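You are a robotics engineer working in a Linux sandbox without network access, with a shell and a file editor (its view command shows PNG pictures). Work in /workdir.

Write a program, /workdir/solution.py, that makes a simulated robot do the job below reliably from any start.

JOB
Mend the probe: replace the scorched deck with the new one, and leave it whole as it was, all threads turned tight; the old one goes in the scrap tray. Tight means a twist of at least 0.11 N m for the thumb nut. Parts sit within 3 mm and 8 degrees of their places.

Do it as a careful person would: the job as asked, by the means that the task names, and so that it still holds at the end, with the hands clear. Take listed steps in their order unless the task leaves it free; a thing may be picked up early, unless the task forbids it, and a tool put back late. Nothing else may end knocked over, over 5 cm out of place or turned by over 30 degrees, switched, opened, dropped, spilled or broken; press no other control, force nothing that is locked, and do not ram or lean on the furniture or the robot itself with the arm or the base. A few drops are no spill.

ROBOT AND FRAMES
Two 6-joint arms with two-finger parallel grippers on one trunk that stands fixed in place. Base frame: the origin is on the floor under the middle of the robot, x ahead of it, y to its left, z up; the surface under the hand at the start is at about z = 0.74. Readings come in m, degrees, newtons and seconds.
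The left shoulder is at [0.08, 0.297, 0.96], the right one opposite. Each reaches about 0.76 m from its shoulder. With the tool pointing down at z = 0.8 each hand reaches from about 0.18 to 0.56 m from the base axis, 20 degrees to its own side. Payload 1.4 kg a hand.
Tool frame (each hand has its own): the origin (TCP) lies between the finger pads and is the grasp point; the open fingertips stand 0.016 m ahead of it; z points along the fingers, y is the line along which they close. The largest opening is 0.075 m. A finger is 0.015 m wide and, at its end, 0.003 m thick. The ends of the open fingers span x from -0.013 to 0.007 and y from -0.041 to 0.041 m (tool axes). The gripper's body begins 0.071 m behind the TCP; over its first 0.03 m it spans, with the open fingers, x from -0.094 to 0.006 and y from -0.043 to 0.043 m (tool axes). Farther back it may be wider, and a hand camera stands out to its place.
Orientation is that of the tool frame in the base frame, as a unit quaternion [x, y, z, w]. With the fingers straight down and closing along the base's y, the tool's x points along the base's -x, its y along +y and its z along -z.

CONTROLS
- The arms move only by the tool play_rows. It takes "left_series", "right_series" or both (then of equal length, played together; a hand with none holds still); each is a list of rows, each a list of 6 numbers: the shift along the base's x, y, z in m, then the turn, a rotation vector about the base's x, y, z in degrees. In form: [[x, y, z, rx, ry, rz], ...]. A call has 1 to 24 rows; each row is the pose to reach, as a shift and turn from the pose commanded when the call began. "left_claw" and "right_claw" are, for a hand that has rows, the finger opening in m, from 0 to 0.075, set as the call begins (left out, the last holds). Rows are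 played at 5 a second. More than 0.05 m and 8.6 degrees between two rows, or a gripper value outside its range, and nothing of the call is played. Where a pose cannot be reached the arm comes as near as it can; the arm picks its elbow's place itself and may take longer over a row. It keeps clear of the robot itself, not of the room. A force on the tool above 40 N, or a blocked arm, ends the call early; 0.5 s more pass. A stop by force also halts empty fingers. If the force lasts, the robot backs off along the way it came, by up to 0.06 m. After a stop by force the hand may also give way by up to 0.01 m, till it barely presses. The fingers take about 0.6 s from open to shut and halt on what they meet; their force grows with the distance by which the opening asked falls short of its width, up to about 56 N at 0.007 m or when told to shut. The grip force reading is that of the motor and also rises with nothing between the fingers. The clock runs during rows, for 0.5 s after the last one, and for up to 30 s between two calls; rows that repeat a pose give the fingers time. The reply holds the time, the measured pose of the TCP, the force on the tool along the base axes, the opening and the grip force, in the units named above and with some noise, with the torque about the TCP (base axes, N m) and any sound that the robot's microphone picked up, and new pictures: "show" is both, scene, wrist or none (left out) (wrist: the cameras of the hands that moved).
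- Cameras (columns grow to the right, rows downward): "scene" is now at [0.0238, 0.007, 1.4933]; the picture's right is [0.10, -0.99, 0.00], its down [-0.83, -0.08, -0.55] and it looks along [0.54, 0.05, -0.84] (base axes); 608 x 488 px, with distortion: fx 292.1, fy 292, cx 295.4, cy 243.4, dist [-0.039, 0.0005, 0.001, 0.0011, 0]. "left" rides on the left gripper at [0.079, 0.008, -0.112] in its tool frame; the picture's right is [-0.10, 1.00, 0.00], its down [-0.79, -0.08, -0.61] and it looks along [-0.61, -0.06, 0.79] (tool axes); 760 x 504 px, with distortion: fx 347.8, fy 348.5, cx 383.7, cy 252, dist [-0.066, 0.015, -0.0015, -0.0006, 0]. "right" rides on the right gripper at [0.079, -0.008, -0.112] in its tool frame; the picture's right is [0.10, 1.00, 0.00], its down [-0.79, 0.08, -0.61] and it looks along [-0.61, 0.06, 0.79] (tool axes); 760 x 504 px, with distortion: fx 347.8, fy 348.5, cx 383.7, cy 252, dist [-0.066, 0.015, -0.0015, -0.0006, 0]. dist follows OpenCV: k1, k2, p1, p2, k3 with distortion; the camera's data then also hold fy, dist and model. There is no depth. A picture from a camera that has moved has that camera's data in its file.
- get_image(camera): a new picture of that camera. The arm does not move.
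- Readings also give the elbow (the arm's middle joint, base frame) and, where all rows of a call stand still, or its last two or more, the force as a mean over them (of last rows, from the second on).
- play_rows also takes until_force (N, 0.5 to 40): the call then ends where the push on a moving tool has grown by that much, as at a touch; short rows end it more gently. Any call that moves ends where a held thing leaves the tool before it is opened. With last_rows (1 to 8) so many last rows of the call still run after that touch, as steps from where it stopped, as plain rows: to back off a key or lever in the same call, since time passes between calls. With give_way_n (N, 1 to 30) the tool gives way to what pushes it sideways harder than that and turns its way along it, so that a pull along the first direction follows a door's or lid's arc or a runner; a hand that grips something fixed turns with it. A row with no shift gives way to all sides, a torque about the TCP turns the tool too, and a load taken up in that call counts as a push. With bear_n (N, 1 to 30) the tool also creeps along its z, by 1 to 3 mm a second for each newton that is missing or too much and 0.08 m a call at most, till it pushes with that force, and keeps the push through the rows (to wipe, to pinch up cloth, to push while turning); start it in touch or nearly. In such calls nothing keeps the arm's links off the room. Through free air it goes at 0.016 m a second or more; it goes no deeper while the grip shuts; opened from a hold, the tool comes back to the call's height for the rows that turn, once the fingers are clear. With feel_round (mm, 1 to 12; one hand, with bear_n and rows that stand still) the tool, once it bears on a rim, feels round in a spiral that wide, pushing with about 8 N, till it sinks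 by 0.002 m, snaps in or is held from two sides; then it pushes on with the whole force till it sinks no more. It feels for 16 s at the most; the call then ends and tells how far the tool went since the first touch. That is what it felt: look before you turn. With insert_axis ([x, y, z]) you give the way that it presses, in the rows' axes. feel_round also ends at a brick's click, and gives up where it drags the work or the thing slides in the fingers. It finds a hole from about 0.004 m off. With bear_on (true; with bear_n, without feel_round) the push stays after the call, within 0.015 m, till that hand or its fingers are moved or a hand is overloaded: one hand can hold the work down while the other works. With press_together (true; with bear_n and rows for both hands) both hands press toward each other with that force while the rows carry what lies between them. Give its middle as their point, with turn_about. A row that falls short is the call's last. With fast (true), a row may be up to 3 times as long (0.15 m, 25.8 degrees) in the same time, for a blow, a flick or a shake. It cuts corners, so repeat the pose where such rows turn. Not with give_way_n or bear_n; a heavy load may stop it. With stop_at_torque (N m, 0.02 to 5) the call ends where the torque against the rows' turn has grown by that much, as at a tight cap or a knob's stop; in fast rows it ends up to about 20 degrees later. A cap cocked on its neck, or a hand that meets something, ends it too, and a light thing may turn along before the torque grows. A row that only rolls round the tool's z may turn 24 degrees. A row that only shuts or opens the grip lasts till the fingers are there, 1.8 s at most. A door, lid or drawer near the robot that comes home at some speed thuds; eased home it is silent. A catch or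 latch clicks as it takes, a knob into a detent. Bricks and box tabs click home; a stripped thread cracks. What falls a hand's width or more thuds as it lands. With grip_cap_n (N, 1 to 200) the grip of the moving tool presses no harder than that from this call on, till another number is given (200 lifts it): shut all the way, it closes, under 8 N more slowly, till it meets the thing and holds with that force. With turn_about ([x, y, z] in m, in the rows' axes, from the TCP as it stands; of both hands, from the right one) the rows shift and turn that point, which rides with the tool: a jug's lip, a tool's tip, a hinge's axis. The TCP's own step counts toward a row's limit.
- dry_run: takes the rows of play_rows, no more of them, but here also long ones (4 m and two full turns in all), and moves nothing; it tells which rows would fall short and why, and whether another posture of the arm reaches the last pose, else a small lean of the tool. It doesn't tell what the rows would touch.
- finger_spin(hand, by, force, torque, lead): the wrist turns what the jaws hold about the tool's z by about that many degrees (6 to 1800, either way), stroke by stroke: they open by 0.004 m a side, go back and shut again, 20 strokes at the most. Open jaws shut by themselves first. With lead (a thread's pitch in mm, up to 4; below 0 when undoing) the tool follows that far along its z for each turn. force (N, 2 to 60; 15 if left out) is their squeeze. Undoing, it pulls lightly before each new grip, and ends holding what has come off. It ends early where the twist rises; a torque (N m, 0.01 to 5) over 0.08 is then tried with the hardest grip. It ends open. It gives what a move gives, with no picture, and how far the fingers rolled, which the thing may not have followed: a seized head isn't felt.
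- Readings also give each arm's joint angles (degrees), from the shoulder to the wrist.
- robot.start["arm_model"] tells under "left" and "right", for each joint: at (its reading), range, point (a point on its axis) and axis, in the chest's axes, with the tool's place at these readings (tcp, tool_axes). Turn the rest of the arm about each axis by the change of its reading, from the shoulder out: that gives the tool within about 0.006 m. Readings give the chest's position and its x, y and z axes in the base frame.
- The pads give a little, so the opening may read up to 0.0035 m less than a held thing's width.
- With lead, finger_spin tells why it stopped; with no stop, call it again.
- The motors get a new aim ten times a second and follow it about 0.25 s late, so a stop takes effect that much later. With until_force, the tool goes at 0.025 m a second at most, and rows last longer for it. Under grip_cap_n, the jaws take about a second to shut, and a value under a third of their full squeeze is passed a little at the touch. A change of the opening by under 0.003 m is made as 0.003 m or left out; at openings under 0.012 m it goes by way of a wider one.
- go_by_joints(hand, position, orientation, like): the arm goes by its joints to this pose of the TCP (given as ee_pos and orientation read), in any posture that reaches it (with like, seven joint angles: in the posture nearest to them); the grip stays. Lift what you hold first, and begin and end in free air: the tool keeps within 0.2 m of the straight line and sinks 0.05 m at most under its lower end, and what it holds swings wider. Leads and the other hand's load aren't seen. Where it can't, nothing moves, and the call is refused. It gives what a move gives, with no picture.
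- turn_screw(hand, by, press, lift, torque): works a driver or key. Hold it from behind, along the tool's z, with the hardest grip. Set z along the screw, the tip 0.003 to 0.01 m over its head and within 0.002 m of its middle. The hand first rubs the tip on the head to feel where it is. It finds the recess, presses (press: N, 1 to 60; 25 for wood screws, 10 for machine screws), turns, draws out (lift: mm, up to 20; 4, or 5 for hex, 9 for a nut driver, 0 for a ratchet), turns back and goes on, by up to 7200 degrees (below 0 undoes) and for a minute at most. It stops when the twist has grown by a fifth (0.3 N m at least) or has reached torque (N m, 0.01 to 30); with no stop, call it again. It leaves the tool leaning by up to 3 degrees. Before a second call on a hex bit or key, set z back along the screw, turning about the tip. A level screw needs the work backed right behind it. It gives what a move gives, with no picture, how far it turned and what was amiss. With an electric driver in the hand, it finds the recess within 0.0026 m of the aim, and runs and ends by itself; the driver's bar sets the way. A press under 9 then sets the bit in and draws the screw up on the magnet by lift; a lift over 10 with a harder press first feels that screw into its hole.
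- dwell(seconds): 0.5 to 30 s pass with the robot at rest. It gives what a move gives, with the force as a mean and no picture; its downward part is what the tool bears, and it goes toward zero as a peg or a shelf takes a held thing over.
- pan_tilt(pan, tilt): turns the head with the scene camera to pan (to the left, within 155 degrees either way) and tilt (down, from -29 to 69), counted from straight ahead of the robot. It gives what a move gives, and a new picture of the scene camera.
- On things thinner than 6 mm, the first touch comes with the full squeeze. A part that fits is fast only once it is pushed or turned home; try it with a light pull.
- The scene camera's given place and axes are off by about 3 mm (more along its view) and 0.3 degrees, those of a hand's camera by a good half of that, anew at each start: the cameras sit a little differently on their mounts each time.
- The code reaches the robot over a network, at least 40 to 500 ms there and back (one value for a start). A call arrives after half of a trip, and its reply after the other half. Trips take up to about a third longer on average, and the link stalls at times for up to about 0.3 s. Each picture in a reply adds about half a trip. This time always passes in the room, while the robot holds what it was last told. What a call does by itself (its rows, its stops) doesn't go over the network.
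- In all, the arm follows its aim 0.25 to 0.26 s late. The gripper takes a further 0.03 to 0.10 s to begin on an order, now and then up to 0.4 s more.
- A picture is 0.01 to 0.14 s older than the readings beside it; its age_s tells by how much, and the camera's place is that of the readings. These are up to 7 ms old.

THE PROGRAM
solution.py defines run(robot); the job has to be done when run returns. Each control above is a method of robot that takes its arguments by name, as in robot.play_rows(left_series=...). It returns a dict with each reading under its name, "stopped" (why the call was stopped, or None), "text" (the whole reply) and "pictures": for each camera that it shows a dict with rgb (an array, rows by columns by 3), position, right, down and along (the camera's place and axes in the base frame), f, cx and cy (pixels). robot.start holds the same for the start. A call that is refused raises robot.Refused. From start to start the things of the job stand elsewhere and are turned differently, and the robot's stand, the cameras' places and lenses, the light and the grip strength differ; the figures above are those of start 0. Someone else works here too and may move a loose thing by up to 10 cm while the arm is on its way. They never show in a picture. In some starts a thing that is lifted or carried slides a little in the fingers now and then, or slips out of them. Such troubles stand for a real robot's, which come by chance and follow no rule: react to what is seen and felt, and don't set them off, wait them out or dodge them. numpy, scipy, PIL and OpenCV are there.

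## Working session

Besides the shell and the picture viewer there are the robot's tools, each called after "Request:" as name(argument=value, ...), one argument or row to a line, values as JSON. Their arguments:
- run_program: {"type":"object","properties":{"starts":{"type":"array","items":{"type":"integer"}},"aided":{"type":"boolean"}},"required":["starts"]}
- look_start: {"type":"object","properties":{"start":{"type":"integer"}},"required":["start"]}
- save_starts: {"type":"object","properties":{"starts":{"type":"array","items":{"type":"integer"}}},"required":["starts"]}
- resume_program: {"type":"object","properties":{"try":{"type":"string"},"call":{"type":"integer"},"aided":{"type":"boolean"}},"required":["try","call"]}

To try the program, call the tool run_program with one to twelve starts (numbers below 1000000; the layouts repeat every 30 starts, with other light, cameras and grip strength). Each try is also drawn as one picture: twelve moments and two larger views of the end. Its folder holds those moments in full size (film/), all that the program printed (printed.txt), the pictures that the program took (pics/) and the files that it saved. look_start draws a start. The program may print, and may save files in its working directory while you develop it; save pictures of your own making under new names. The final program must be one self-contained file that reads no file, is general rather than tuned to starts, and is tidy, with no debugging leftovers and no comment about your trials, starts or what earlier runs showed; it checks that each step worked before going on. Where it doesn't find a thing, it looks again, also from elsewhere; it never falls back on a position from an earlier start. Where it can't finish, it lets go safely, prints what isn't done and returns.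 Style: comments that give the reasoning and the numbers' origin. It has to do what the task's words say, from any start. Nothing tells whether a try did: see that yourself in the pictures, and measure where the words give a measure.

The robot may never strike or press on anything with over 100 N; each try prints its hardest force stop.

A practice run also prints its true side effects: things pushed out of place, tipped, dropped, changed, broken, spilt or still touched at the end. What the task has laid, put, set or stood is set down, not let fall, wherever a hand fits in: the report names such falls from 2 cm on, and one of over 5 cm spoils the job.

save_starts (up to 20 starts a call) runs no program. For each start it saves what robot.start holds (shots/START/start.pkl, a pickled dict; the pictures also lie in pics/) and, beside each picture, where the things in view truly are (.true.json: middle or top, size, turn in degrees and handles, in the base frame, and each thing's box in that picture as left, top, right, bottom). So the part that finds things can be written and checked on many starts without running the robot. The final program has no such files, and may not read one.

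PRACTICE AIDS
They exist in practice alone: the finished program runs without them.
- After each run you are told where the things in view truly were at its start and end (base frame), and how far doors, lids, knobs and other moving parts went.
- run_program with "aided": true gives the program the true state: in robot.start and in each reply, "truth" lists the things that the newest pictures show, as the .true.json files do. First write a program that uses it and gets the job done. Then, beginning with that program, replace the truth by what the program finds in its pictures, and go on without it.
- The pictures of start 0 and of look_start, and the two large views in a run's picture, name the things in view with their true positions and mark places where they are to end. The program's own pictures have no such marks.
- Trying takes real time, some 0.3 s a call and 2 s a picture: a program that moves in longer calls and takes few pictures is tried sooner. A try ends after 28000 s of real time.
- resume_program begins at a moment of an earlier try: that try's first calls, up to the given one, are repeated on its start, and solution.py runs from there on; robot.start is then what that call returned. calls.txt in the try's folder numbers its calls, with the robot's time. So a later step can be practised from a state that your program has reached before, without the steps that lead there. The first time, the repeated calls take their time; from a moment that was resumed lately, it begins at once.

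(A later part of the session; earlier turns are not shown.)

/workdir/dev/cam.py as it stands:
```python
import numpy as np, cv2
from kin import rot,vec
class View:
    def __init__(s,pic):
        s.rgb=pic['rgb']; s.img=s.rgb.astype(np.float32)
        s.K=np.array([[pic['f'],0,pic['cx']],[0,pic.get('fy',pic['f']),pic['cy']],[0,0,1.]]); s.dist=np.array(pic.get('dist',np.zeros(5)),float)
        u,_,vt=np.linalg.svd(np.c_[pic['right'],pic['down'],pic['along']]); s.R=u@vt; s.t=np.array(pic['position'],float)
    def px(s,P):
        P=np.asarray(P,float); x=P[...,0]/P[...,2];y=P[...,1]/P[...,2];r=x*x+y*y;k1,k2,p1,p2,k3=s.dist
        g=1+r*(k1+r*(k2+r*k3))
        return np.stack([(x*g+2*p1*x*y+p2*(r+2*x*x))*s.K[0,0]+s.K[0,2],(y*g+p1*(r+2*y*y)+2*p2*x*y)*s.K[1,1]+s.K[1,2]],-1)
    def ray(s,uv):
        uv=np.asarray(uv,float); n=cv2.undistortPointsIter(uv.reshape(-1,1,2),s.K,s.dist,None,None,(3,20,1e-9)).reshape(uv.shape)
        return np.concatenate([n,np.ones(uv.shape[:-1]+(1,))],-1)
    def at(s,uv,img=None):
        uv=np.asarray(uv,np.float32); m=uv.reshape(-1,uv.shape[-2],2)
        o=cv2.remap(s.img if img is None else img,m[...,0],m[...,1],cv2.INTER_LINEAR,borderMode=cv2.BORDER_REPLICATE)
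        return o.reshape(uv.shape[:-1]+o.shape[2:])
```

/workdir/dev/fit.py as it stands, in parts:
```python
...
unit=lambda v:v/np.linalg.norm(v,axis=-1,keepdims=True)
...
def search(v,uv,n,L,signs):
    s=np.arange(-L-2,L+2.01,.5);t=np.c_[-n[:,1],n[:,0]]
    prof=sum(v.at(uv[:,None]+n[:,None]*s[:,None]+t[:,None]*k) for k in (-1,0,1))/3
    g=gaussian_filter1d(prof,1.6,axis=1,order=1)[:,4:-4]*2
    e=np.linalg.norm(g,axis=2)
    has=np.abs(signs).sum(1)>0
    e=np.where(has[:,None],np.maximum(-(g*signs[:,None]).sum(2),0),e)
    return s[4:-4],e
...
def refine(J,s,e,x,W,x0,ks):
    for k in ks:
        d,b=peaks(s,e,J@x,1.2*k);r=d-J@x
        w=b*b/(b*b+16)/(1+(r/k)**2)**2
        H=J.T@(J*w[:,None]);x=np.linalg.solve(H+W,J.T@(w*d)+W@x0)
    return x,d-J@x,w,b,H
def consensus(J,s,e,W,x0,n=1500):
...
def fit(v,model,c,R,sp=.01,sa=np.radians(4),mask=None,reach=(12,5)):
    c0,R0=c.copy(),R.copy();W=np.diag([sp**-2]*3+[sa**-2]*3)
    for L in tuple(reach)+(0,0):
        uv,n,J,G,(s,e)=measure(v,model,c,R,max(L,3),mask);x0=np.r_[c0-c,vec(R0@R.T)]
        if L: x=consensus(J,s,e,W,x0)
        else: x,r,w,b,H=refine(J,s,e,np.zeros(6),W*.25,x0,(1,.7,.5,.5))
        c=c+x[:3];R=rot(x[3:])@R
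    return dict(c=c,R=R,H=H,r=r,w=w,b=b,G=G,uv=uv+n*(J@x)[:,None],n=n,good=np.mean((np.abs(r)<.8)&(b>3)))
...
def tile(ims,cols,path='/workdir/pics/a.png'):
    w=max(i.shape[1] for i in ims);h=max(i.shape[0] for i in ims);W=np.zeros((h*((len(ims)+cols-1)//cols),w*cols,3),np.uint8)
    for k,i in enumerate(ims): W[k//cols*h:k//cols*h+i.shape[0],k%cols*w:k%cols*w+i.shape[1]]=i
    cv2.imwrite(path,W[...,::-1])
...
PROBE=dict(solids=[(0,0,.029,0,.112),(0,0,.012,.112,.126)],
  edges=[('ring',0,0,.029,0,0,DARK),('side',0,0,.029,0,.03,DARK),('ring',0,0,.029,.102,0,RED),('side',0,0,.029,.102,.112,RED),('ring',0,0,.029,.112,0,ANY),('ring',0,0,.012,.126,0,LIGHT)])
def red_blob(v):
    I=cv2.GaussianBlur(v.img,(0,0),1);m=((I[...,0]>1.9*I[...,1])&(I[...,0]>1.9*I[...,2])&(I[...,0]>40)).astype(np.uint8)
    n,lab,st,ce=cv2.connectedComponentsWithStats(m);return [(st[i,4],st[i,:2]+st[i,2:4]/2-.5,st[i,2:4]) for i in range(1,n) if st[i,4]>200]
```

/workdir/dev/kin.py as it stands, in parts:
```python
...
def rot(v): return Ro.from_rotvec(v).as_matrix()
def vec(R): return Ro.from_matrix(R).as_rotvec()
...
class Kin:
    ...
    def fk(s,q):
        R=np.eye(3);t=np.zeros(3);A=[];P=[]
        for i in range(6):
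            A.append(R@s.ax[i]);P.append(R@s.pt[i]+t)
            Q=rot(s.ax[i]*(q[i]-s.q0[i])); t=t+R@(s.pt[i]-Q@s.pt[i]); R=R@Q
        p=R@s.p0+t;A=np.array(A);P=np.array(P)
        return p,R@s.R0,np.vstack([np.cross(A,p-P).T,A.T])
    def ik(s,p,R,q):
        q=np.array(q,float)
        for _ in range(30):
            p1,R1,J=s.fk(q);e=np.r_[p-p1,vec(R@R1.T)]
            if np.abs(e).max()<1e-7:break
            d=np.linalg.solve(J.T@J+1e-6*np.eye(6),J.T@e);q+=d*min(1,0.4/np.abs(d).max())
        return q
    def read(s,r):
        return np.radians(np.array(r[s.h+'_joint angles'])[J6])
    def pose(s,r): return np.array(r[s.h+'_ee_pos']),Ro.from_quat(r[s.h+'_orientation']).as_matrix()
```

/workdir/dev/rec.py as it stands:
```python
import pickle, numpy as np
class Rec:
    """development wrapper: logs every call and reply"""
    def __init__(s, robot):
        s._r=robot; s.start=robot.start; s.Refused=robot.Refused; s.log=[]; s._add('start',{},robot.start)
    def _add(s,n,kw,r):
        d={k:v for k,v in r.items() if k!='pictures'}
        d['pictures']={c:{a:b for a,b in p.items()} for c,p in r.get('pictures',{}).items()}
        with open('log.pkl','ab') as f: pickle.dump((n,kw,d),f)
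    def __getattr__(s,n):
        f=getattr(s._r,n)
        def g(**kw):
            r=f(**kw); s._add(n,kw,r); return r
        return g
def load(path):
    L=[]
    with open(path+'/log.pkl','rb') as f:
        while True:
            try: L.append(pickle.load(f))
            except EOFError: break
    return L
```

View /workdir/pics/a.png

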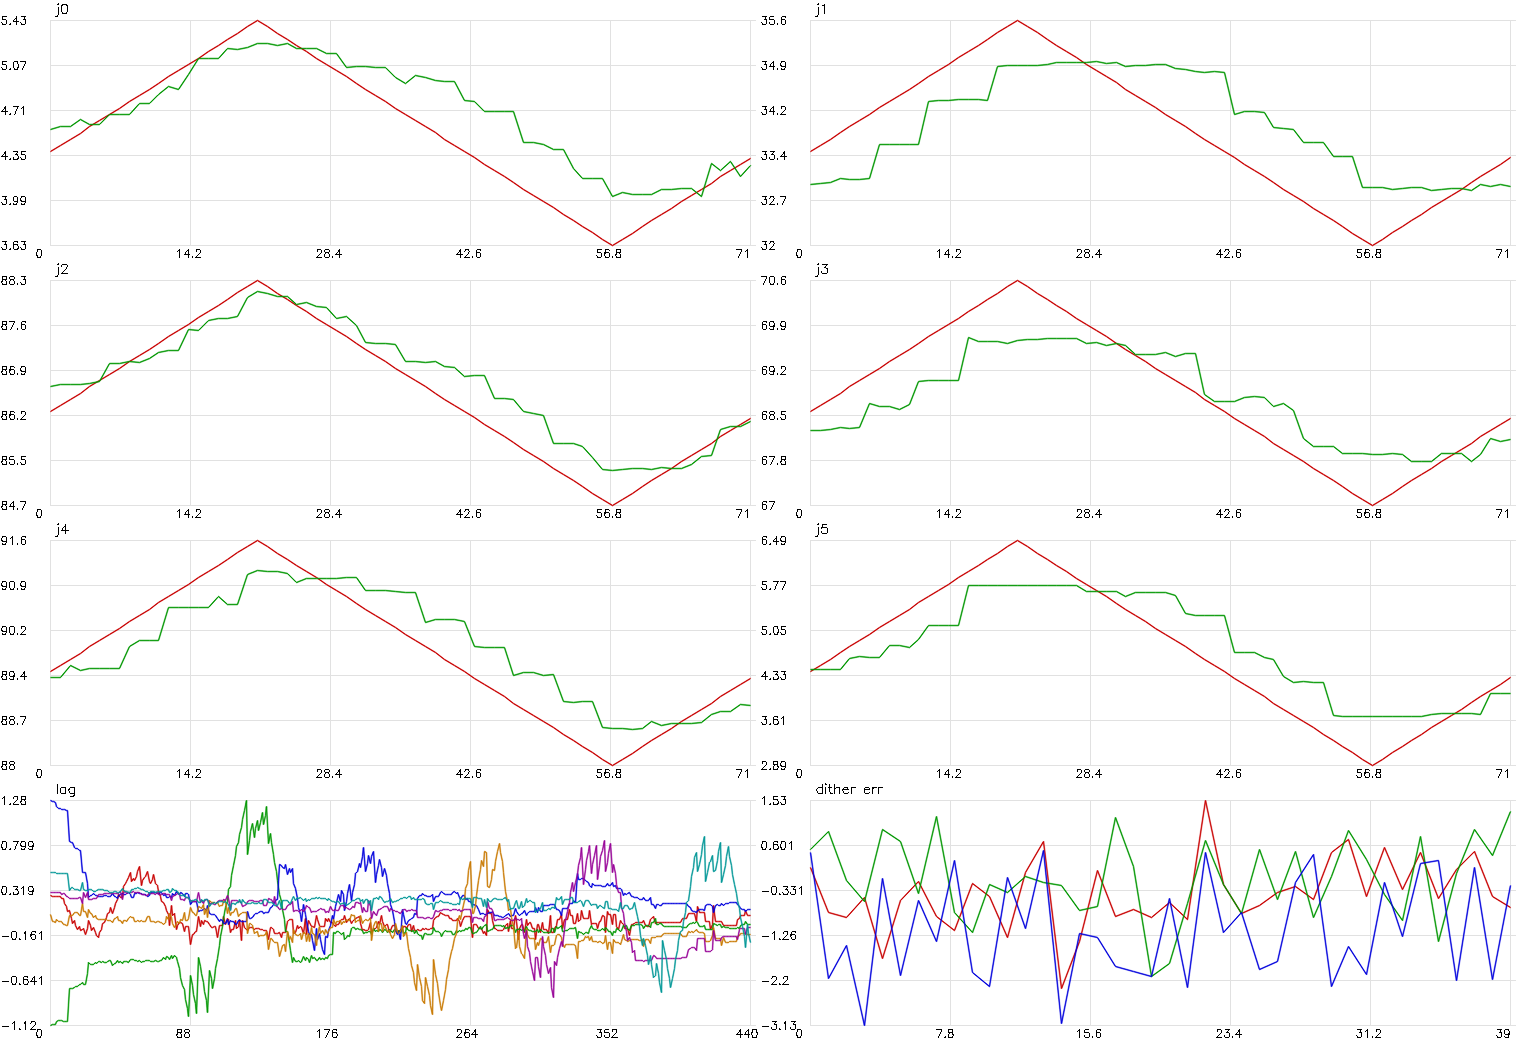

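```bash
cd /workdir; cat > dev/hand.py <<'E'
import numpy as np, cv2
from kin import *
from cam import View
from fit import *
rad=np.radians
DOWN=np.diag([-1.,1,-1]);UP=np.array([0,0,1.]);TABLE=.74
def orient(yaw,pitch=0,roll=0):
    return rot([0,0,rad(yaw)])@rot([0,-rad(pitch),0])@rot([rad(roll),0,0])@DOWN
PLAY=rad([.2,.75,.5,.55,.45,.4]);STICK=rad([.4,1.15,.8,.95,.8,.75])
FINGER=np.array([(6.7,22.2,-47.9),(6.6,7.2,-11.8),(6.5,2.4,15.5),(5.8,0,15.6),(-4.4,0,15.6),(-16.6,0,2.1),(-34.5,1,-17.8)])*1e-3
def skew(v): return np.array([[0,-v[2],v[1]],[v[2],0,-v[0]],[-v[1],v[0],0]])
class Hand(Kin):
    def __init__(s,robot,h):
        Kin.__init__(s,robot.start,h);s.robot=robot;s.lag=np.zeros(6);s.x=np.zeros(9)
        s.P=np.diag(rad([1.5,1,1,1.5,1.5,2,.3,.3,.7])**2);s.marks={}
        s.take(robot.start);v=View(robot.start['pictures'][h]);p,R,_=s.fk(s.q);s.Rc=R.T@v.R;s.tc=R.T@(v.t-p)
    def err_basis(s,q):
        J=s.fk(q)[2];B=np.zeros((6,9));B[:,:6]=np.eye(6);B[1:4,6:]=np.diag(J[2,1:4]/.3);return B
    def take(s,r):
        s.r=r;pm,Rm=s.pose(r);qr=s.read(r);p1,R1,J=s.fk(qr)
        A=np.vstack([J[:3]/5e-5,J[3:]/6e-4,np.eye(6)/5e-4]);b=np.r_[(pm-p1)/5e-5,vec(Rm@R1.T)/6e-4,np.zeros(6)]
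        s.q=qr+np.linalg.lstsq(A,b,rcond=None)[0];s.w=r[s.h+'_opening'];s.upd()
    def upd(s):
        s.qt=s.q+s.err_basis(s.q)@s.x[:9];s.p,s.R,s.J=s.fk(s.qt)
    def solve(s,p,R,q):
        qt=s.ik(p,R,q);return qt-s.err_basis(qt)@s.x[:9]
    def ok(s,p,R,margin=3):
        q=s.solve(p,R,s.q);m=rad(margin)
        return np.linalg.norm(s.fk(q+s.err_basis(q)@s.x[:9])[0]-p)<1e-3 and (q>s.rng[:,0]+m).all() and (q<s.rng[:,1]-m).all() and q[2]>rad(15)
    def play(s,qs,**kw):
        pc,Rc,_=s.fk(s.q+s.lag);rows=[]
        for q in qs:
            p1,R1,_=s.fk(q);rows.append([*map(float,p1-pc),*map(float,np.degrees(vec(R1@Rc.T)))])
        if 'claw' in kw: kw[s.h+'_claw']=kw.pop('claw')
        r=s.robot.play_rows(**{s.h+'_series':rows},**kw);s.take(r);s.over=qs[-1]-s.q
        s.lag=s.over if not r['stopped'] and 'out of reach' not in r['text'] else np.zeros(6)
        return r
    def go(s,p,R=None,step=.025,hold=0,**kw):
        R=s.R if R is None else R;p=np.array(p,float)
        w=vec(R@s.R.T);n=int(max(np.linalg.norm(p-s.p)/step,np.linalg.norm(w)/rad(5.5)))+1
        if n>23-hold:
            s.go(s.p+(p-s.p)*.5,rot(w*.5)@s.R,step);return s.go(p,R,step,hold,**kw)
        q=s.q;lag=s.lag.copy();qs=[]
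        for i in range(1,n+1):
            q1=s.solve(s.p+(p-s.p)*i/n,rot(w*i/n)@s.R,q);dq=q1-q;q=q1
            lag=np.clip(dq*n/rad(.3),-1,1)*PLAY;qs.append(q+lag)
        r=s.play(qs+[qs[-1]]*hold,**kw);s.err=p-s.p;return r
    def claw(s,w,n=4,**kw):
        return s.play([s.q+s.lag]*n,claw=w,**kw)
    def call(s,name,**kw):
        r=getattr(s.robot,name)(**kw);s.take(r);s.lag=np.zeros(6);return r
    def look(s):
        v=View(s.robot.get_image(camera=s.h)['pictures'][s.h]);s.place(v);return v
    def place(s,v):
        v.R=s.R@s.Rc;v.t=s.p+s.R@s.tc;v.mask=s.mask(v)
    def mask(s,v):
        m=np.zeros(v.rgb.shape[:2],np.uint8)
        for sg in (1,-1):
            M=(np.vstack([FINGER,[(.007,.03,-.062),(.007,.002,-.062),(-.07,.002,-.06)]])+[0,s.w/2,0])*[1,sg,1]
            uv=v.px((M-s.tc)@s.Rc);cv2.fillPoly(m,[np.round(uv[[7,0,1,2,3,4,5,6,9,8]]).astype(np.int32)],1)
        m[345:]=1
        return cv2.dilate(m,np.ones((7,7),np.uint8)).astype(np.float32)
    def mount(s,v):
        tc0=s.tc.copy()
        for L in (16,5,3):
            P=[];T=[]
            for sg in (1,-1):
                M=(FINGER+[0,s.w/2,0])*[1,sg,1]
                for i,n in enumerate((20,20,4,8,12,20)):
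                    f=(np.arange(n)+.5)/n;P.append(M[i]+f[:,None]*(M[i+1]-M[i]));T.append(np.tile(unit(M[i+1]-M[i])*sg,(n,1)))
            X=(np.vstack(P)-s.tc)@s.Rc;uv=v.px(X);t=unit(v.px(X+1e-4*np.vstack(T)@s.Rc)-uv);n=np.c_[-t[:,1],t[:,0]]
            g=-np.stack([((v.px(X+1e-5*e@s.Rc)-uv)*n).sum(1)/1e-5 for e in np.eye(3)],1)
            ss,e=search(v,uv,n,L,np.tile(DARK,(len(uv),1)));W=np.eye(3)/.003**2
            x=consensus(g,ss,e,W,tc0-s.tc,600);x,r,w,b,H=refine(g,ss,e,x,W,tc0-s.tc,(1.5,1,.7));s.tc=s.tc+x
        return np.mean((np.abs(r)<.8)&(b>3)),s.tc-tc0
    def learn(s,v,f,name,z=TABLE,new=False):
        """EKF update from an upright thing standing at height z"""
        c=v.R@f['c']+v.t;a=v.R@f['R'][:,2]
        if name not in s.marks:
            s.marks[name]=len(s.x);s.x=np.r_[s.x,0,0];s.P=np.pad(s.P,(0,2));new=True
        k=s.marks[name]
        if new: s.x[k:k+2]=c[:2];s.P[k:k+2]=0;s.P[:,k:k+2]=0;s.P[k,k]=s.P[k+1,k+1]=.02**2
        T=np.kron(np.eye(2),v.R);C=T@np.linalg.inv(f['H']/9+np.diag([1/.05**2]*3+[1/.3**2]*3))@T.T
        G=np.vstack([s.J[:3]-skew(c-s.p)@s.J[3:],s.J[3:]])[:5]
        e=np.r_[np.r_[s.x[k:k+2],z]-c,np.cross(a,UP)[:2]]
        H=np.zeros((5,len(s.x)));H[:,:9]=G@s.err_basis(s.q);H[:2,k:k+2]=-np.eye(2)
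        N=C[:5,:5]+G@np.diag(rad([.1,.07,.05,.06,.1,.12])**2)@G.T+np.diag([3e-4**2,3e-4**2,8e-4**2,rad(.1)**2,rad(.1)**2])
        S=H@s.P@H.T+N;Kg=s.P@H.T@np.linalg.inv(S);s.x=s.x+Kg@e;s.P=s.P-Kg@S@Kg.T;s.upd();s.place(v)
        s.chi=e@np.linalg.solve(S,e)
        return v.R@f['c']+v.t
def see(v,model,c,R=np.eye(3),**kw):
    f=fit(v,model,v.R.T@(c-v.t),v.R.T@R,mask=v.mask,**kw);f['p']=v.R@f['c']+v.t;f['Rw']=v.R@f['R'];return f
E
cat > dev/exp.py <<'E'
import sys,pickle
from rec import Rec
from hand import *
np.set_printoptions(precision=2,suppress=True,linewidth=180)
def truth(r): return {t['name']:t for t in r['truth'] if 'centre' in t}
def show(r,*names):
    T=truth(r)
    for n in names:
        for k,t in T.items():
            if n in k: print('    ',k,t['centre'],t['yaw'],t['tilt'])
def extra(r): return [l for l in r['text'].split('\n') if not any(l.startswith(a) for a in ('left_','right_','chest','head','time_s','left joints','right joints'))]
def state(H): print('    t %.0f'%H.r['time_s'],H.p*1e3,'w',H.w,'F',H.r[H.h+'_force'],H.r[H.h+'_ft_torque'],'grip',H.r[H.h+'_grasp_force'],H.r['stopped'],extra(H.r))
def probe_fit(v,P):
    c=v.R.T@(P-v.t);R=v.R.T.copy();top=c+R[:,2]*.108;u=v.px(top);b=min(red_blob(v),key=lambda b:np.linalg.norm(b[1]-u))
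    Q=rot(np.cross(unit(top),unit(v.ray(b[1]))));return fit(v,PROBE,Q@c,Q@R,mask=v.mask)
def begin(robot):
    robot=Rec(robot);P=np.array(truth(robot.start)['probe base']['centre']);P[2]=TABLE
    L=Hand(robot,'left');R=Hand(robot,'right');R.go([.3,-.3,1.0],orient(0))
    L.go(P+[-.05,0,.19],orient(0));v=L.look();print('mount',L.mount(v));L.place(v)
    for d,yaw in (([-.05,0,.19],0),([-.02,.03,.18],-60),([-.03,-.02,.18],35),([-.01,0,.165],0)):
        L.go(P+d,orient(yaw));v=L.look();f=probe_fit(v,P);P=L.learn(v,f,'probe');print(f['good'],P*1e3,L.chi,np.degrees(L.x[:9]))
    P[2]=TABLE
    return robot,L,R,P
E
cat > solution.py <<'E'
import sys; sys.path.insert(0,'/workdir/dev')
from exp import *
def run(robot):
    robot,L,R,P=begin(robot)
    L.claw(.04)
    L.go(P+[0,0,.131],orient(0),step=.01)
    for i in range(6):
        v=L.look();f=see(v,PROBE,P,sp=.003,sa=.01,reach=(6,));e=f['p']+f['Rw'][:,2]*.131-L.p;print(f['good'],e*1e3)
        if np.linalg.norm(e[:2])<.0008 and abs(e[2])<.0015: break
        L.go(L.p+e,orient(0))
    pickle.dump((L.x,L.P,L.marks,L.tc,P),open('/workdir/dev/state.pkl','wb'))
    r=L.claw(0,grip_cap_n=30,show='both');state(L);show(r,'base','nut')
    for i in range(6):
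        r=L.call('finger_spin',hand='left',by=-360,force=30,lead=-1.0);state(L)
        r=L.claw(max(L.w,0.0),n=1,show='both') if L.w>.028 else robot.get_image(camera='left');show(r,'base','nut','lid')
        if L.w<.026: break
E
```

```text
(no output)
```

Request:
run_program(
  starts=[26],
  aided=true,
)

```text
start 26: the program ran to its end; ended at 303 s after 34 calls; force stops 0; side effects: probe nut is still touched; picture: runs/008_start26/film.png
truly, at the start (base frame, m): probe base middle [0.373, 0.215, 0.802], turned -48.0 degrees; new deck middle [0.322, 0.053, 0.749], turned -10.0 degrees; camera deck middle [0.373, 0.215, 0.797], turned -48.0 degrees; compass deck middle [0.373, 0.215, 0.815], turned -48.0 degrees; radio deck middle [0.373, 0.215, 0.833], turned -48.0 degrees; probe shell middle [0.373, 0.215, 0.806], turned -48.0 degrees; probe lid middle [0.373, 0.215, 0.847], turned -48.0 degrees; thumb nut middle [0.373, 0.215, 0.859], turned -48.0 degrees; scorched deck middle [0.373, 0.215, 0.779], turned -48.0 degrees; scrap tray top [0.55, 0.01, 0.744], turned -90.0 degrees; scrap tray middle [0.55, 0.01, 0.752], turned -90.0 degrees; main spar middle [0.54, 0.497, 0.759], turned 0.0 degrees; rear spar middle [0.54, 0.533, 0.758], turned 0.0 degrees; spar rest middle [0.54, 0.515, 0.747], turned 0.0 degrees; servo rib middle [0.468, 0.594, 0.761], turned -90.0 degrees
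truly, at the end (base frame, m): probe base middle [0.377, 0.24, 0.803], turned -170.0 degrees; new deck middle [0.322, 0.053, 0.749], turned -10.0 degrees; camera deck middle [0.377, 0.241, 0.798], turned -170.0 degrees; compass deck middle [0.377, 0.24, 0.816], turned -170.0 degrees; radio deck middle [0.377, 0.24, 0.834], turned -170.0 degrees; probe shell middle [0.377, 0.24, 0.807], turned -170.0 degrees; probe lid middle [0.377, 0.239, 0.848], turned -170.0 degrees; thumb nut middle [0.377, 0.238, 0.86], turned -145.0 degrees; scorched deck middle [0.377, 0.241, 0.78], turned -170.0 degrees; scrap tray top [0.55, 0.01, 0.744], turned -90.0 degrees; scrap tray middle [0.55, 0.01, 0.752], turned -90.0 degrees; main spar middle [0.54, 0.497, 0.759], turned 0.0 degrees; rear spar middle [0.54, 0.533, 0.758], turned 0.0 degrees; spar rest middle [0.54, 0.515, 0.747], turned 0.0 degrees; leaflet middle [0.737, 0.247, 0.873], turned -87.0 degrees; servo rib middle [0.468, 0.594, 0.761], turned -90.0 degrees
mount (np.float64(0.9880952380952381), array([ 0., -0., -0.]))
0.9417989417989417 [372.75 210.84 740.01] 1.031804802289844 [-0.22 -0.12 -0.09  0.27 -1.28 -0.02  0.01  0.01  0.01]
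0.964824120603015 [372.36 209.25 740.02] 0.710664742596058 [-0.18 -0.1  -0.07  0.28 -1.47 -0.23 -0.01 -0.01 -0.03]
0.949748743718593 [371.18 210.84 739.82] 1.4378160274629102 [-0.31 -0.09 -0.02  0.26 -1.51  0.7   0.01  0.01  0.07]
0.9420289855072463 [370.52 211.4  739.65] 2.488274162153821 [-0.32 -0.24  0.14  0.24 -1.5   2.39  0.05 -0.02 -0.03]
0.8047619047619048 [ 0.76  1.55 -0.55]
0.8133971291866029 [1.05 1.29 0.94]
0.8133971291866029 [0.9  1.02 0.94]
0.7884615384615384 [0.88 0.99 0.84]
0.8173076923076923 [0.8  0.99 0.85]
0.7980769230769231 [0.78 0.97 0.79]
    t 26 [370.72 211.15 870.54] w 0.0229 F [0.9, -1.0, -0.2] [0.0, 0.03, 0.03] grip 27.4 None []
     probe base [0.373, 0.215, 0.802] -48.0 0
     thumb nut [0.373, 0.215, 0.859] -48.0 0
    t 96 [375.21 218.56 871.32] w 0.075 F [-0.7, -0.1, 0.6] [-0.03, 0.0, 0.02] grip 0.0 None ['fingers rolled: -122.0', 'strokes: 5']
     probe base [0.378, 0.222, 0.802] 51.0 0
     thumb nut [0.378, 0.222, 0.859] 71.0 0
     probe lid [0.378, 0.222, 0.847] 51.0 0
    t 172 [383.45 223.6  870.75] w 0.0748 F [1.0, 0.8, 2.8] [0.04, 0.17, -0.04] grip 0.0 None ['fingers rolled: -43.0', 'strokes: 3']
     probe base [0.372, 0.226, 0.805] 87.0 8
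     thumb nut [0.365, 0.227, 0.862] 112.0 8
     probe lid [0.367, 0.226, 0.85] 87.0 8
    t 243 [381.3  223.55 864.18] w 0.0747 F [-0.6, -0.5, 1.6] [0.02, 0.02, 0.01] grip 0.1 None ['fingers rolled: -44.0', 'strokes: 3']
     probe base [0.382, 0.226, 0.802] 130.0 0
     thumb nut [0.382, 0.226, 0.859] 156.0 0
     probe lid [0.382, 0.226, 0.847] 130.0 0
    t 303 [374.63 233.51 869.67] w 0.0228 F [0.7, 1.3, 0.1] [-0.02, -0.02, 0.04] grip 26.6 the grip shut on nothing ['fingers rolled: -60.0', 'strokes: 1', 'stopped: the grip shut on nothing']
     probe base [0.377, 0.24, 0.803] -170.0 2
     thumb nut [0.377, 0.238, 0.86] -145.0 2
     probe lid [0.377, 0.239, 0.848] -170.0 2
```

View /workdir/runs/008_start26/film.png

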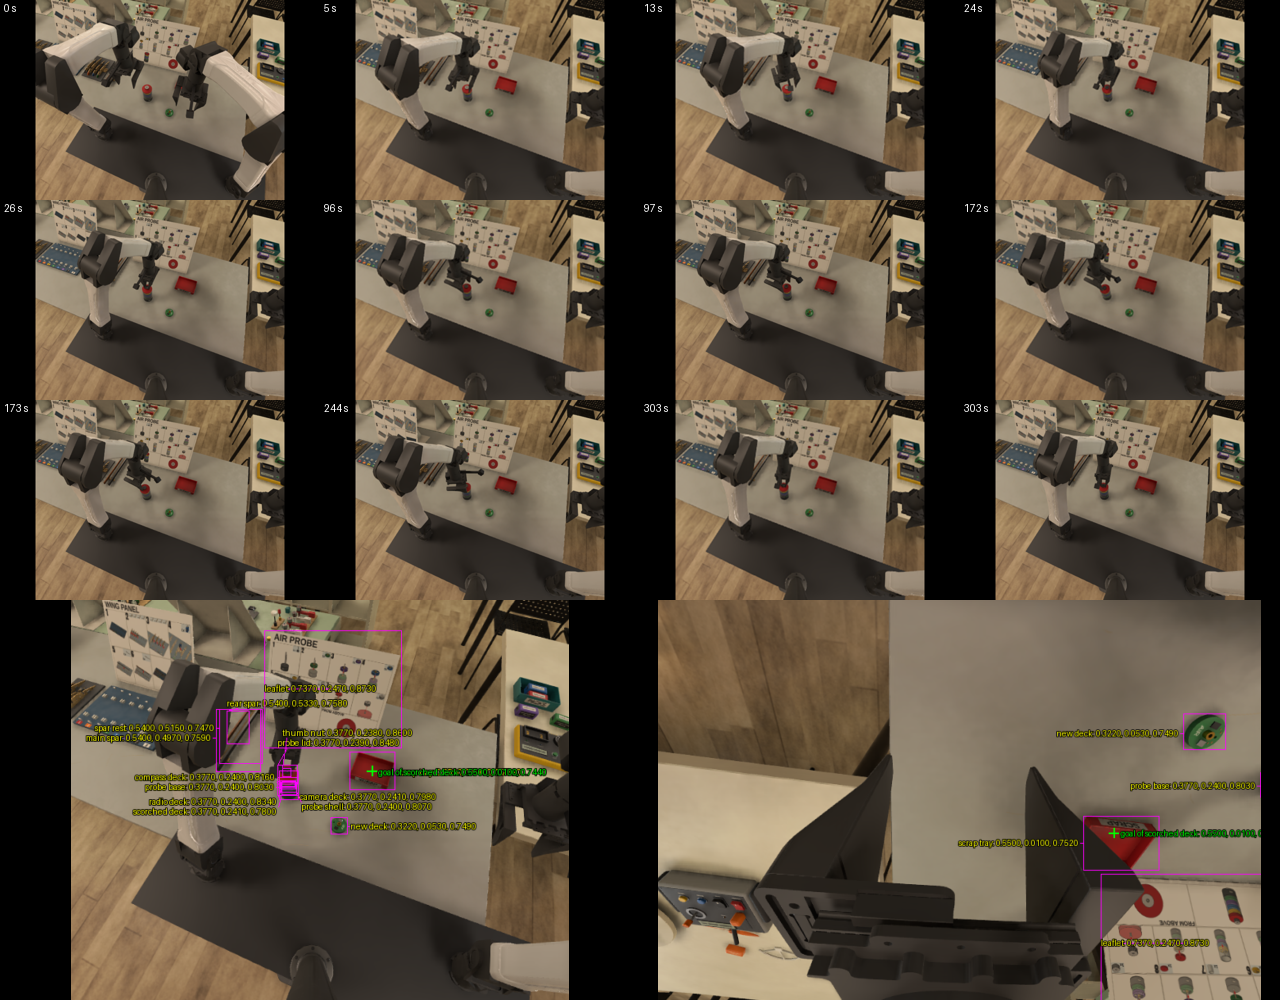

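```bash
cd /workdir; cat >> dev/exp.py <<'E'
def centre(L,P,z,R,n=3,tol=.001):
    for i in range(n):
        L.go(P+[0,0,z],R,step=.01)
        if np.linalg.norm(L.err[:2])<tol and abs(L.err[2])<.002: break
def spin_rows(deg,dz=0):
    n=int(abs(deg)/8)+1
    return [[0,0,dz*(i+1)/n,0,0,deg*(i+1)/n] for i in range(n)]
E
cat > solution.py <<'E'
import sys; sys.path.insert(0,'/workdir/dev')
from exp import *
def run(robot):
    robot,L,R,P=begin(robot)
    for bear in (15,15,8,3,0,0,0,0):
        L.claw(.045);L.go(P+[0,0,.16],orient(-60));v=L.look();f=see(v,PROBE,P);P=L.learn(v,f,'probe',new=True);P[2]=TABLE
        centre(L,P,.132,orient(-60))
        r=L.claw(0,grip_cap_n=200,show='wrist');print('BEAR',bear);state(L);show(r,'base','nut')
        kw=dict(bear_n=bear) if bear else {}
        if bear:
            r=L.call('play_rows',left_series=[[0]*6]*8,**kw);state(L)
        for k in range(2):
            r=L.call('play_rows',left_series=spin_rows(60),show='wrist',**kw);state(L);show(r,'base','nut')
        r=L.claw(.045,show='wrist');state(L);show(r,'base','nut')
        L.go(L.p+[0,0,.03])
E
```

```text
(no output)
```

Request:
run_program(
  starts=[26],
  aided=true,
)

```text
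start 26: the program ran to its end; ended at 172 s after 103 calls; force stops 0; side effects: none; picture: runs/009_start26/film.png
truly, at the start (base frame, m): probe base middle [0.373, 0.215, 0.802], turned -48.0 degrees; new deck middle [0.322, 0.053, 0.749], turned -10.0 degrees; camera deck middle [0.373, 0.215, 0.797], turned -48.0 degrees; compass deck middle [0.373, 0.215, 0.815], turned -48.0 degrees; radio deck middle [0.373, 0.215, 0.833], turned -48.0 degrees; probe shell middle [0.373, 0.215, 0.806], turned -48.0 degrees; probe lid middle [0.373, 0.215, 0.847], turned -48.0 degrees; thumb nut middle [0.373, 0.215, 0.859], turned -48.0 degrees; scorched deck middle [0.373, 0.215, 0.779], turned -48.0 degrees; scrap tray top [0.55, 0.01, 0.744], turned -90.0 degrees; scrap tray middle [0.55, 0.01, 0.752], turned -90.0 degrees; main spar middle [0.54, 0.497, 0.759], turned 0.0 degrees; rear spar middle [0.54, 0.533, 0.758], turned 0.0 degrees; spar rest middle [0.54, 0.515, 0.747], turned 0.0 degrees; servo rib middle [0.468, 0.594, 0.761], turned -90.0 degrees
truly, at the end (base frame, m): probe base middle [0.454, 0.244, 0.768], turned -79.0 degrees; new deck middle [0.322, 0.053, 0.749], turned -10.0 degrees; camera deck middle [0.449, 0.243, 0.768], turned -79.0 degrees; compass deck middle [0.467, 0.246, 0.768], turned -79.0 degrees; radio deck middle [0.484, 0.25, 0.767], turned -79.0 degrees; probe shell middle [0.458, 0.245, 0.768], turned -79.0 degrees; probe lid middle [0.498, 0.253, 0.769], turned -79.0 degrees; thumb nut middle [0.51, 0.255, 0.768], turned 101.0 degrees; scorched deck middle [0.431, 0.239, 0.768], turned -79.0 degrees; scrap tray top [0.55, 0.01, 0.744], turned -90.0 degrees; scrap tray middle [0.55, 0.01, 0.752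], turned -90.0 degrees; leaflet middle [0.737, 0.247, 0.873], turned -87.0 degrees; main spar middle [0.54, 0.497, 0.759], turned 0.0 degrees; rear spar middle [0.54, 0.533, 0.758], turned 0.0 degrees; spar rest middle [0.54, 0.515, 0.747], turned 0.0 degrees
0.768] 101.0 90
    t 114 [382.15 212.85 868.62] w 0.0454 F [0.9, 0.0, -1.1] [0.03, 0.0, -0.02] grip 0.1 None []
     probe base [0.454, 0.244, 0.768] -79.0 90
     thumb nut [0.51, 0.255, 0.768] 101.0 90
BEAR 0
    t 127 [381.22 214.09 874.6 ] w 0.0 F [1.9, -2.1, 0.5] [0.0, 0.05, 0.0] grip 41.9 None []
     probe base [0.454, 0.244, 0.768] -79.0 90
     thumb nut [0.51, 0.255, 0.768] 101.0 90
    t 129 [385.19 213.53 879.33] w 0.0 F [-3.6, 0.8, -1.4] [-0.01, -0.02, -0.02] grip 42.3 None []
     probe base [0.454, 0.244, 0.768] -79.0 90
     thumb nut [0.51, 0.255, 0.768] 101.0 90
    t 131 [386.2  215.6  874.74] w 0.0 F [3.0, -0.1, 0.5] [0.02, 0.04, -0.08] grip 42.3 None []
     probe base [0.454, 0.244, 0.768] -79.0 90
     thumb nut [0.51, 0.255, 0.768] 101.0 90
    t 133 [386.15 215.23 875.46] w 0.0445 F [1.0, 0.4, -0.6] [0.01, -0.03, -0.02] grip 0.0 None []
     probe base [0.454, 0.244, 0.768] -79.0 90
     thumb nut [0.51, 0.255, 0.768] 101.0 90
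BEAR 0
    t 145 [380.77 212.58 876.09] w 0.0 F [0.3, 0.0, -0.3] [0.02, -0.03, 0.04] grip 42.4 None []
     probe base [0.454, 0.244, 0.768] -79.0 90
     thumb nut [0.51, 0.255, 0.768] 101.0 90
    t 148 [384.21 209.01 879.93] w 0.0 F [-2.6, 0.2, 0.4] [0.0, -0.02, -0.04] grip 42.5 None []
     probe base [0.454, 0.244, 0.768] -79.0 90
     thumb nut [0.51, 0.255, 0.768] 101.0 90
    t 150 [383.88 211.38 876.  ] w 0.0 F [2.9, -0.4, -0.1] [0.01, 0.02, -0.04] grip 42.4 None []
     probe base [0.454, 0.244, 0.768] -79.0 90
     thumb nut [0.51, 0.255, 0.768] 101.0 90
    t 152 [384.02 211.   876.12] w 0.0451 F [1.8, -0.8, 0.2] [-0.01, 0.03, -0.01] grip 0.0 None []
     probe base [0.454, 0.244, 0.768] -79.0 90
     thumb nut [0.51, 0.255, 0.768] 101.0 90
BEAR 0
    t 164 [386.85 209.05 875.1 ] w 0.0 F [0.7, -0.3, -0.3] [-0.05, -0.02, -0.02] grip 42.7 None []
     probe base [0.454, 0.244, 0.768] -79.0 90
     thumb nut [0.51, 0.255, 0.768] 101.0 90
    t 166 [390.06 205.7  879.81] w 0.0 F [-1.5, -0.6, -0.1] [-0.04, -0.02, -0.06] grip 42.6 None []
     probe base [0.454, 0.244, 0.768] -79.0 90
     thumb nut [0.51, 0.255, 0.768] 101.0 90
    t 169 [389.33 207.18 875.52] w 0.0 F [0.4, 0.2, 0.2] [-0.03, -0.02, -0.04] grip 42.5 None []
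     probe base [0.454, 0.244, 0.768] -79.0 90
     thumb nut [0.51, 0.255, 0.768] 101.0 90
    t 171 [389.93 207.69 875.33] w 0.0451 F [0.9, -0.7, 0.2] [0.02, -0.01, -0.03] grip 0.0 None []
     probe base [0.454, 0.244, 0.768] -79.0 90
     thumb nut [0.51, 0.255, 0.768] 101.0 90
```

```bash
cd /workdir; cat runs/009_start26/printed.txt | head -90
```

```text
mount (np.float64(0.9880952380952381), array([ 0., -0., -0.]))
0.9417989417989417 [372.79 210.71 740.01] 1.0583210613222624 [-0.22 -0.13 -0.09  0.3  -1.29 -0.02  0.01  0.01  0.01]
0.9597989949748744 [372.36 209.47 740.11] 0.5603083752449891 [-0.19 -0.1  -0.08  0.35 -1.47 -0.07 -0.01 -0.   -0.03]
0.9346733668341709 [371.51 211.21 739.78] 1.2073478781218894 [-0.29 -0.09 -0.03  0.31 -1.45  0.8   0.    0.    0.03]
0.927536231884058 [370.46 211.79 739.56] 2.358417757126587 [-0.31 -0.25  0.15  0.28 -1.48  2.36  0.04 -0.04 -0.06]
BEAR 15
    t 24 [370.31 210.01 871.94] w 0.0223 F [-0.8, 0.4, -0.1] [-0.04, 0.09, 0.05] grip 54.9 None []
     probe base [0.372, 0.215, 0.802] -48.0 0
     thumb nut [0.372, 0.215, 0.859] -48.0 0
    t 26 [370.82 210.55 870.4 ] w 0.0223 F [1.1, -0.8, 13.2] [-0.15, 0.24, 0.01] grip 55.3 None []
    t 29 [371.27 211.01 869.54] w 0.0223 F [-3.1, 0.5, 14.0] [-0.08, -0.14, -0.05] grip 55.3 None []
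     probe base [0.373, 0.215, 0.802] -47.0 0
     thumb nut [0.373, 0.215, 0.859] 10.0 0
    t 31 [372.28 208.9  869.83] w 0.0223 F [0.1, 2.0, 16.5] [0.01, -0.09, -0.01] grip 54.6 None []
     probe base [0.373, 0.214, 0.802] -47.0 1
     thumb nut [0.374, 0.213, 0.86] 70.0 1
    t 33 [373.78 208.25 867.55] w 0.045 F [-0.8, 1.2, 13.3] [-0.02, -0.12, 0.02] grip 0.1 None []
     probe base [0.373, 0.214, 0.802] -47.0 1
     thumb nut [0.374, 0.214, 0.859] 70.0 1
BEAR 15
    t 44 [372.59 209.64 867.83] w 0.0226 F [-1.4, -1.9, 10.5] [0.11, -0.05, -0.01] grip 55.0 None []
     probe base [0.373, 0.215, 0.802] -47.0 0
     thumb nut [0.373, 0.215, 0.859] 70.0 0
    t 46 [372.48 209.55 867.43] w 0.0226 F [-0.2, -1.0, 15.7] [0.07, -0.02, -0.01] grip 54.8 None []
    t 49 [373.13 210.61 867.04] w 0.0226 F [-2.6, 2.0, 16.0] [-0.16, -0.01, -0.09] grip 54.2 None []
     probe base [0.373, 0.215, 0.802] -47.0 0
     thumb nut [0.373, 0.215, 0.859] 127.0 0
    t 51 [372.56 207.58 867.27] w 0.0225 F [-1.8, 2.1, 17.9] [0.15, -0.13, -0.04] grip 54.4 None []
     probe base [0.372, 0.21, 0.802] -38.0 1
     thumb nut [0.373, 0.21, 0.86] -174.0 1
    t 53 [368.04 207.97 869.57] w 0.0445 F [-0.4, 0.5, 0.0] [-0.01, 0.05, 0.01] grip 0.0 None ["left hand out of reach, approached as far as the arm can: row 1 (row 1: the arm can't take that pose from this posture; short by 0.0 m and 3.0 degrees)"]
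     probe base [0.367, 0.211, 0.802] -38.0 0
     thumb nut [0.367, 0.211, 0.859] -174.0 0
BEAR 8
    t 66 [387.56 207.86 851.28] w 0.0 F [-1.9, 1.3, 0.6] [0.03, -0.06, -0.02] grip 37.6 None []
     probe base [0.452, 0.244, 0.768] -77.0 90
     thumb nut [0.508, 0.256, 0.768] 103.0 90
    t 68 [380.99 210.48 824.04] w 0.0 F [-0.3, 0.4, 0.9] [0.03, 0.06, -0.03] grip 36.8 None []
    t 70 [380.94 204.21 798.02] w 0.0 F [0.7, -2.6, 1.0] [0.01, -0.01, -0.04] grip 37.5 None []
     probe base [0.452, 0.244, 0.768] -77.0 90
     thumb nut [0.508, 0.257, 0.768] 103.0 90
    t 72 [391.4  189.74 793.2 ] w 0.0 F [0.5, -2.0, 7.0] [0.11, -0.07, -0.04] grip 37.2 None []
     probe base [0.453, 0.242, 0.769] -77.0 90
     thumb nut [0.509, 0.255, 0.769] 103.0 90
    t 74 [407.91 184.68 798.03] w 0.0445 F [3.5, -4.0, 8.9] [0.21, 0.07, -0.02] grip 0.0 None []
     probe base [0.452, 0.245, 0.769] -78.0 90
     thumb nut [0.508, 0.257, 0.769] 102.0 90
BEAR 3
    t 87 [365.49 223.24 854.51] w 0.0 F [-1.3, 0.7, -0.3] [0.02, -0.05, 0.0] grip 42.1 None []
     probe base [0.452, 0.244, 0.768] -80.0 90
     thumb nut [0.509, 0.253, 0.768] 100.0 90
    t 90 [369.13 222.14 837.06] w 0.0 F [1.0, -0.4, 1.3] [0.08, 0.0, 0.01] grip 42.4 None []
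    t 92 [368.68 218.71 812.82] w 0.0 F [-0.4, -0.1, 1.4] [0.0, 0.03, -0.03] grip 42.5 None []
     probe base [0.452, 0.244, 0.768] -80.0 90
     thumb nut [0.509, 0.253, 0.768] 100.0 90
    t 94 [370.19 220.16 795.07] w 0.0 F [2.1, -0.3, 0.0] [0.0, 0.06, 0.0] grip 41.9 None []
     probe base [0.452, 0.244, 0.768] -80.0 90
     thumb nut [0.509, 0.253, 0.768] 100.0 90
    t 96 [353.07 223.04 798.64] w 0.045 F [-1.1, -0.7, 4.4] [0.12, -0.14, 0.0] grip 0.1 None []
     probe base [0.454, 0.24, 0.769] -79.0 90
     thumb nut [0.511, 0.251, 0.769] 101.0 90
BEAR 0
    t 108 [378.11 213.3  870.28] w 0.0 F [-1.5, -0.5, -1.4] [-0.03, -0.04, -0.03] grip 42.9 None []
     probe base [0.454, 0.244, 0.768] -79.0 90
     thumb nut [0.51, 0.255, 0.768] 101.0 90
    t 110 [383.43 211.07 872.63] w 0.0 F [0.7, -0.2, -0.1] [0.06, 0.0, -0.04] grip 42.2 None []
     probe base [0.454, 0.244, 0.768] -79.0 90
     thumb nut [0.51, 0.255, 0.768] 101.0 90
    t 113 [382.29 212.55 869.01] w 0.0 F [2.0, -1.6, 0.1] [0.02, 0.05, -0.03] grip 41.9 None []
     probe base [0.454, 0.244, 0.768] -79.0 90
     thumb nut [0.51, 0.255, 0.768] 101.0 90
    t 114 [382.15 212.85 868.62] w 0.0454 F [0.9, 0.0, -1.1] [0.03, 0.0, -0.02] grip 0.1 None []
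     probe base [0.454, 0.244, 0.768] -79.0 90
     thumb nut [0.51, 0.255, 0.768] 101.0 90
BEAR 0
    t 127 [381.22 214.09 874.6 ] w 0.0 F [1.9, -2.1, 0.5] [0.0, 0.05, 0.0] grip 41.9 None []
     probe base [0.454, 0.244, 0.768] -79.0 90
     thumb nut [0.51, 0.255, 0.768] 101.0 90
    t 129 [385.19 213.53 879.33] w 0.0 F [-3.6, 0.8, -1.4] [-0.01, -0.02, -0.02] grip 42.3 None []
     probe base [0.454, 0.244, 0.768] -79.0 90
     thumb nut [0.51, 0.255, 0.768] 101.0 90
    t 131 [386.2  215.6  874.74] w 0.0 F [3.0, -0.1, 0.5] [0.02, 0.04, -0.08] grip 42.3 None []
     probe base [0.454, 0.244, 0.768] -79.0 90
     thumb nut [0.51, 0.255, 0.768] 101.0 90
    t 133 [386.15 215.23 875.46] w 0.0445 F [1.0, 0.4, -0.6] [0.01, -0.03, -0.02] grip 0.0 None []
     probe base [0.454, 0.244, 0.768] -79.0 90
     thumb nut [0.51, 0.255, 0.768] 101.0 90
BEAR 0
    t 145 [380.77 212.58 876.09] w 0.0 F [0.3, 0.0, -0.3] [0.02, -0.03, 0.04] grip 42.4 None []
     probe base [0.454, 0.244, 0.768] -79.0 90
```

```bash
cd /workdir; python3 - <<'E'
s=open('dev/rec.py').read()
s=s.replace("import pickle, numpy as np","import pickle, time, numpy as np").replace("d['pictures']=","d['wall']=time.time();d['pictures']=")
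open('dev/rec.py','w').write(s)
E
cat > solution.py <<'E'
import sys; sys.path.insert(0,'/workdir/dev')
from exp import *
def run(robot):
    robot=Rec(robot)
    K=Kin(robot.start,'left');p,R=K.pose(robot.start);qc=[K.ik(p,R,K.read(robot.start))]
    def play(qs,**kw):
        p0,R0,_=K.fk(qc[0]);rows=[]
        for q in qs:
            p1,R1,_=K.fk(q);rows.append([*map(float,p1-p0),*map(float,np.degrees(vec(R1@R0.T)))])
        qc[0]=qs[-1].copy();return robot.play_rows(left_series=rows,**kw)
    def to(q,n,**kw): return play([qc[0]+(q-qc[0])*k/n for k in range(1,n+1)]+[q]*3,**kw)
    rng=np.random.default_rng(0)
    for p,yaw in (([.36,.3,.79],0),([.42,.3,.79],60),([.32,.28,.79],-60)):
        q1=K.ik(np.array(p),orient(yaw),qc[0]);to(q1,18,left_claw=0.)
        for dz in (.03,.04,.05,.06):
            q2=K.ik(np.array(p)-[0,0,dz],orient(yaw),q1);r=to(q2,4);print(dz,r['left_ee_pos'],r['left_force'],r['left_ft_torque'],extra(r))
        for i in range(14):
            r=to(q2+rad(rng.uniform(-1,1,6)*[1,.5,.5,2,3,3]),2);print(r['left_ee_pos'],r['left_force'],r['left_ft_torque'],extra(r))
        to(q1,6)
E
```

```text
(no output)
```

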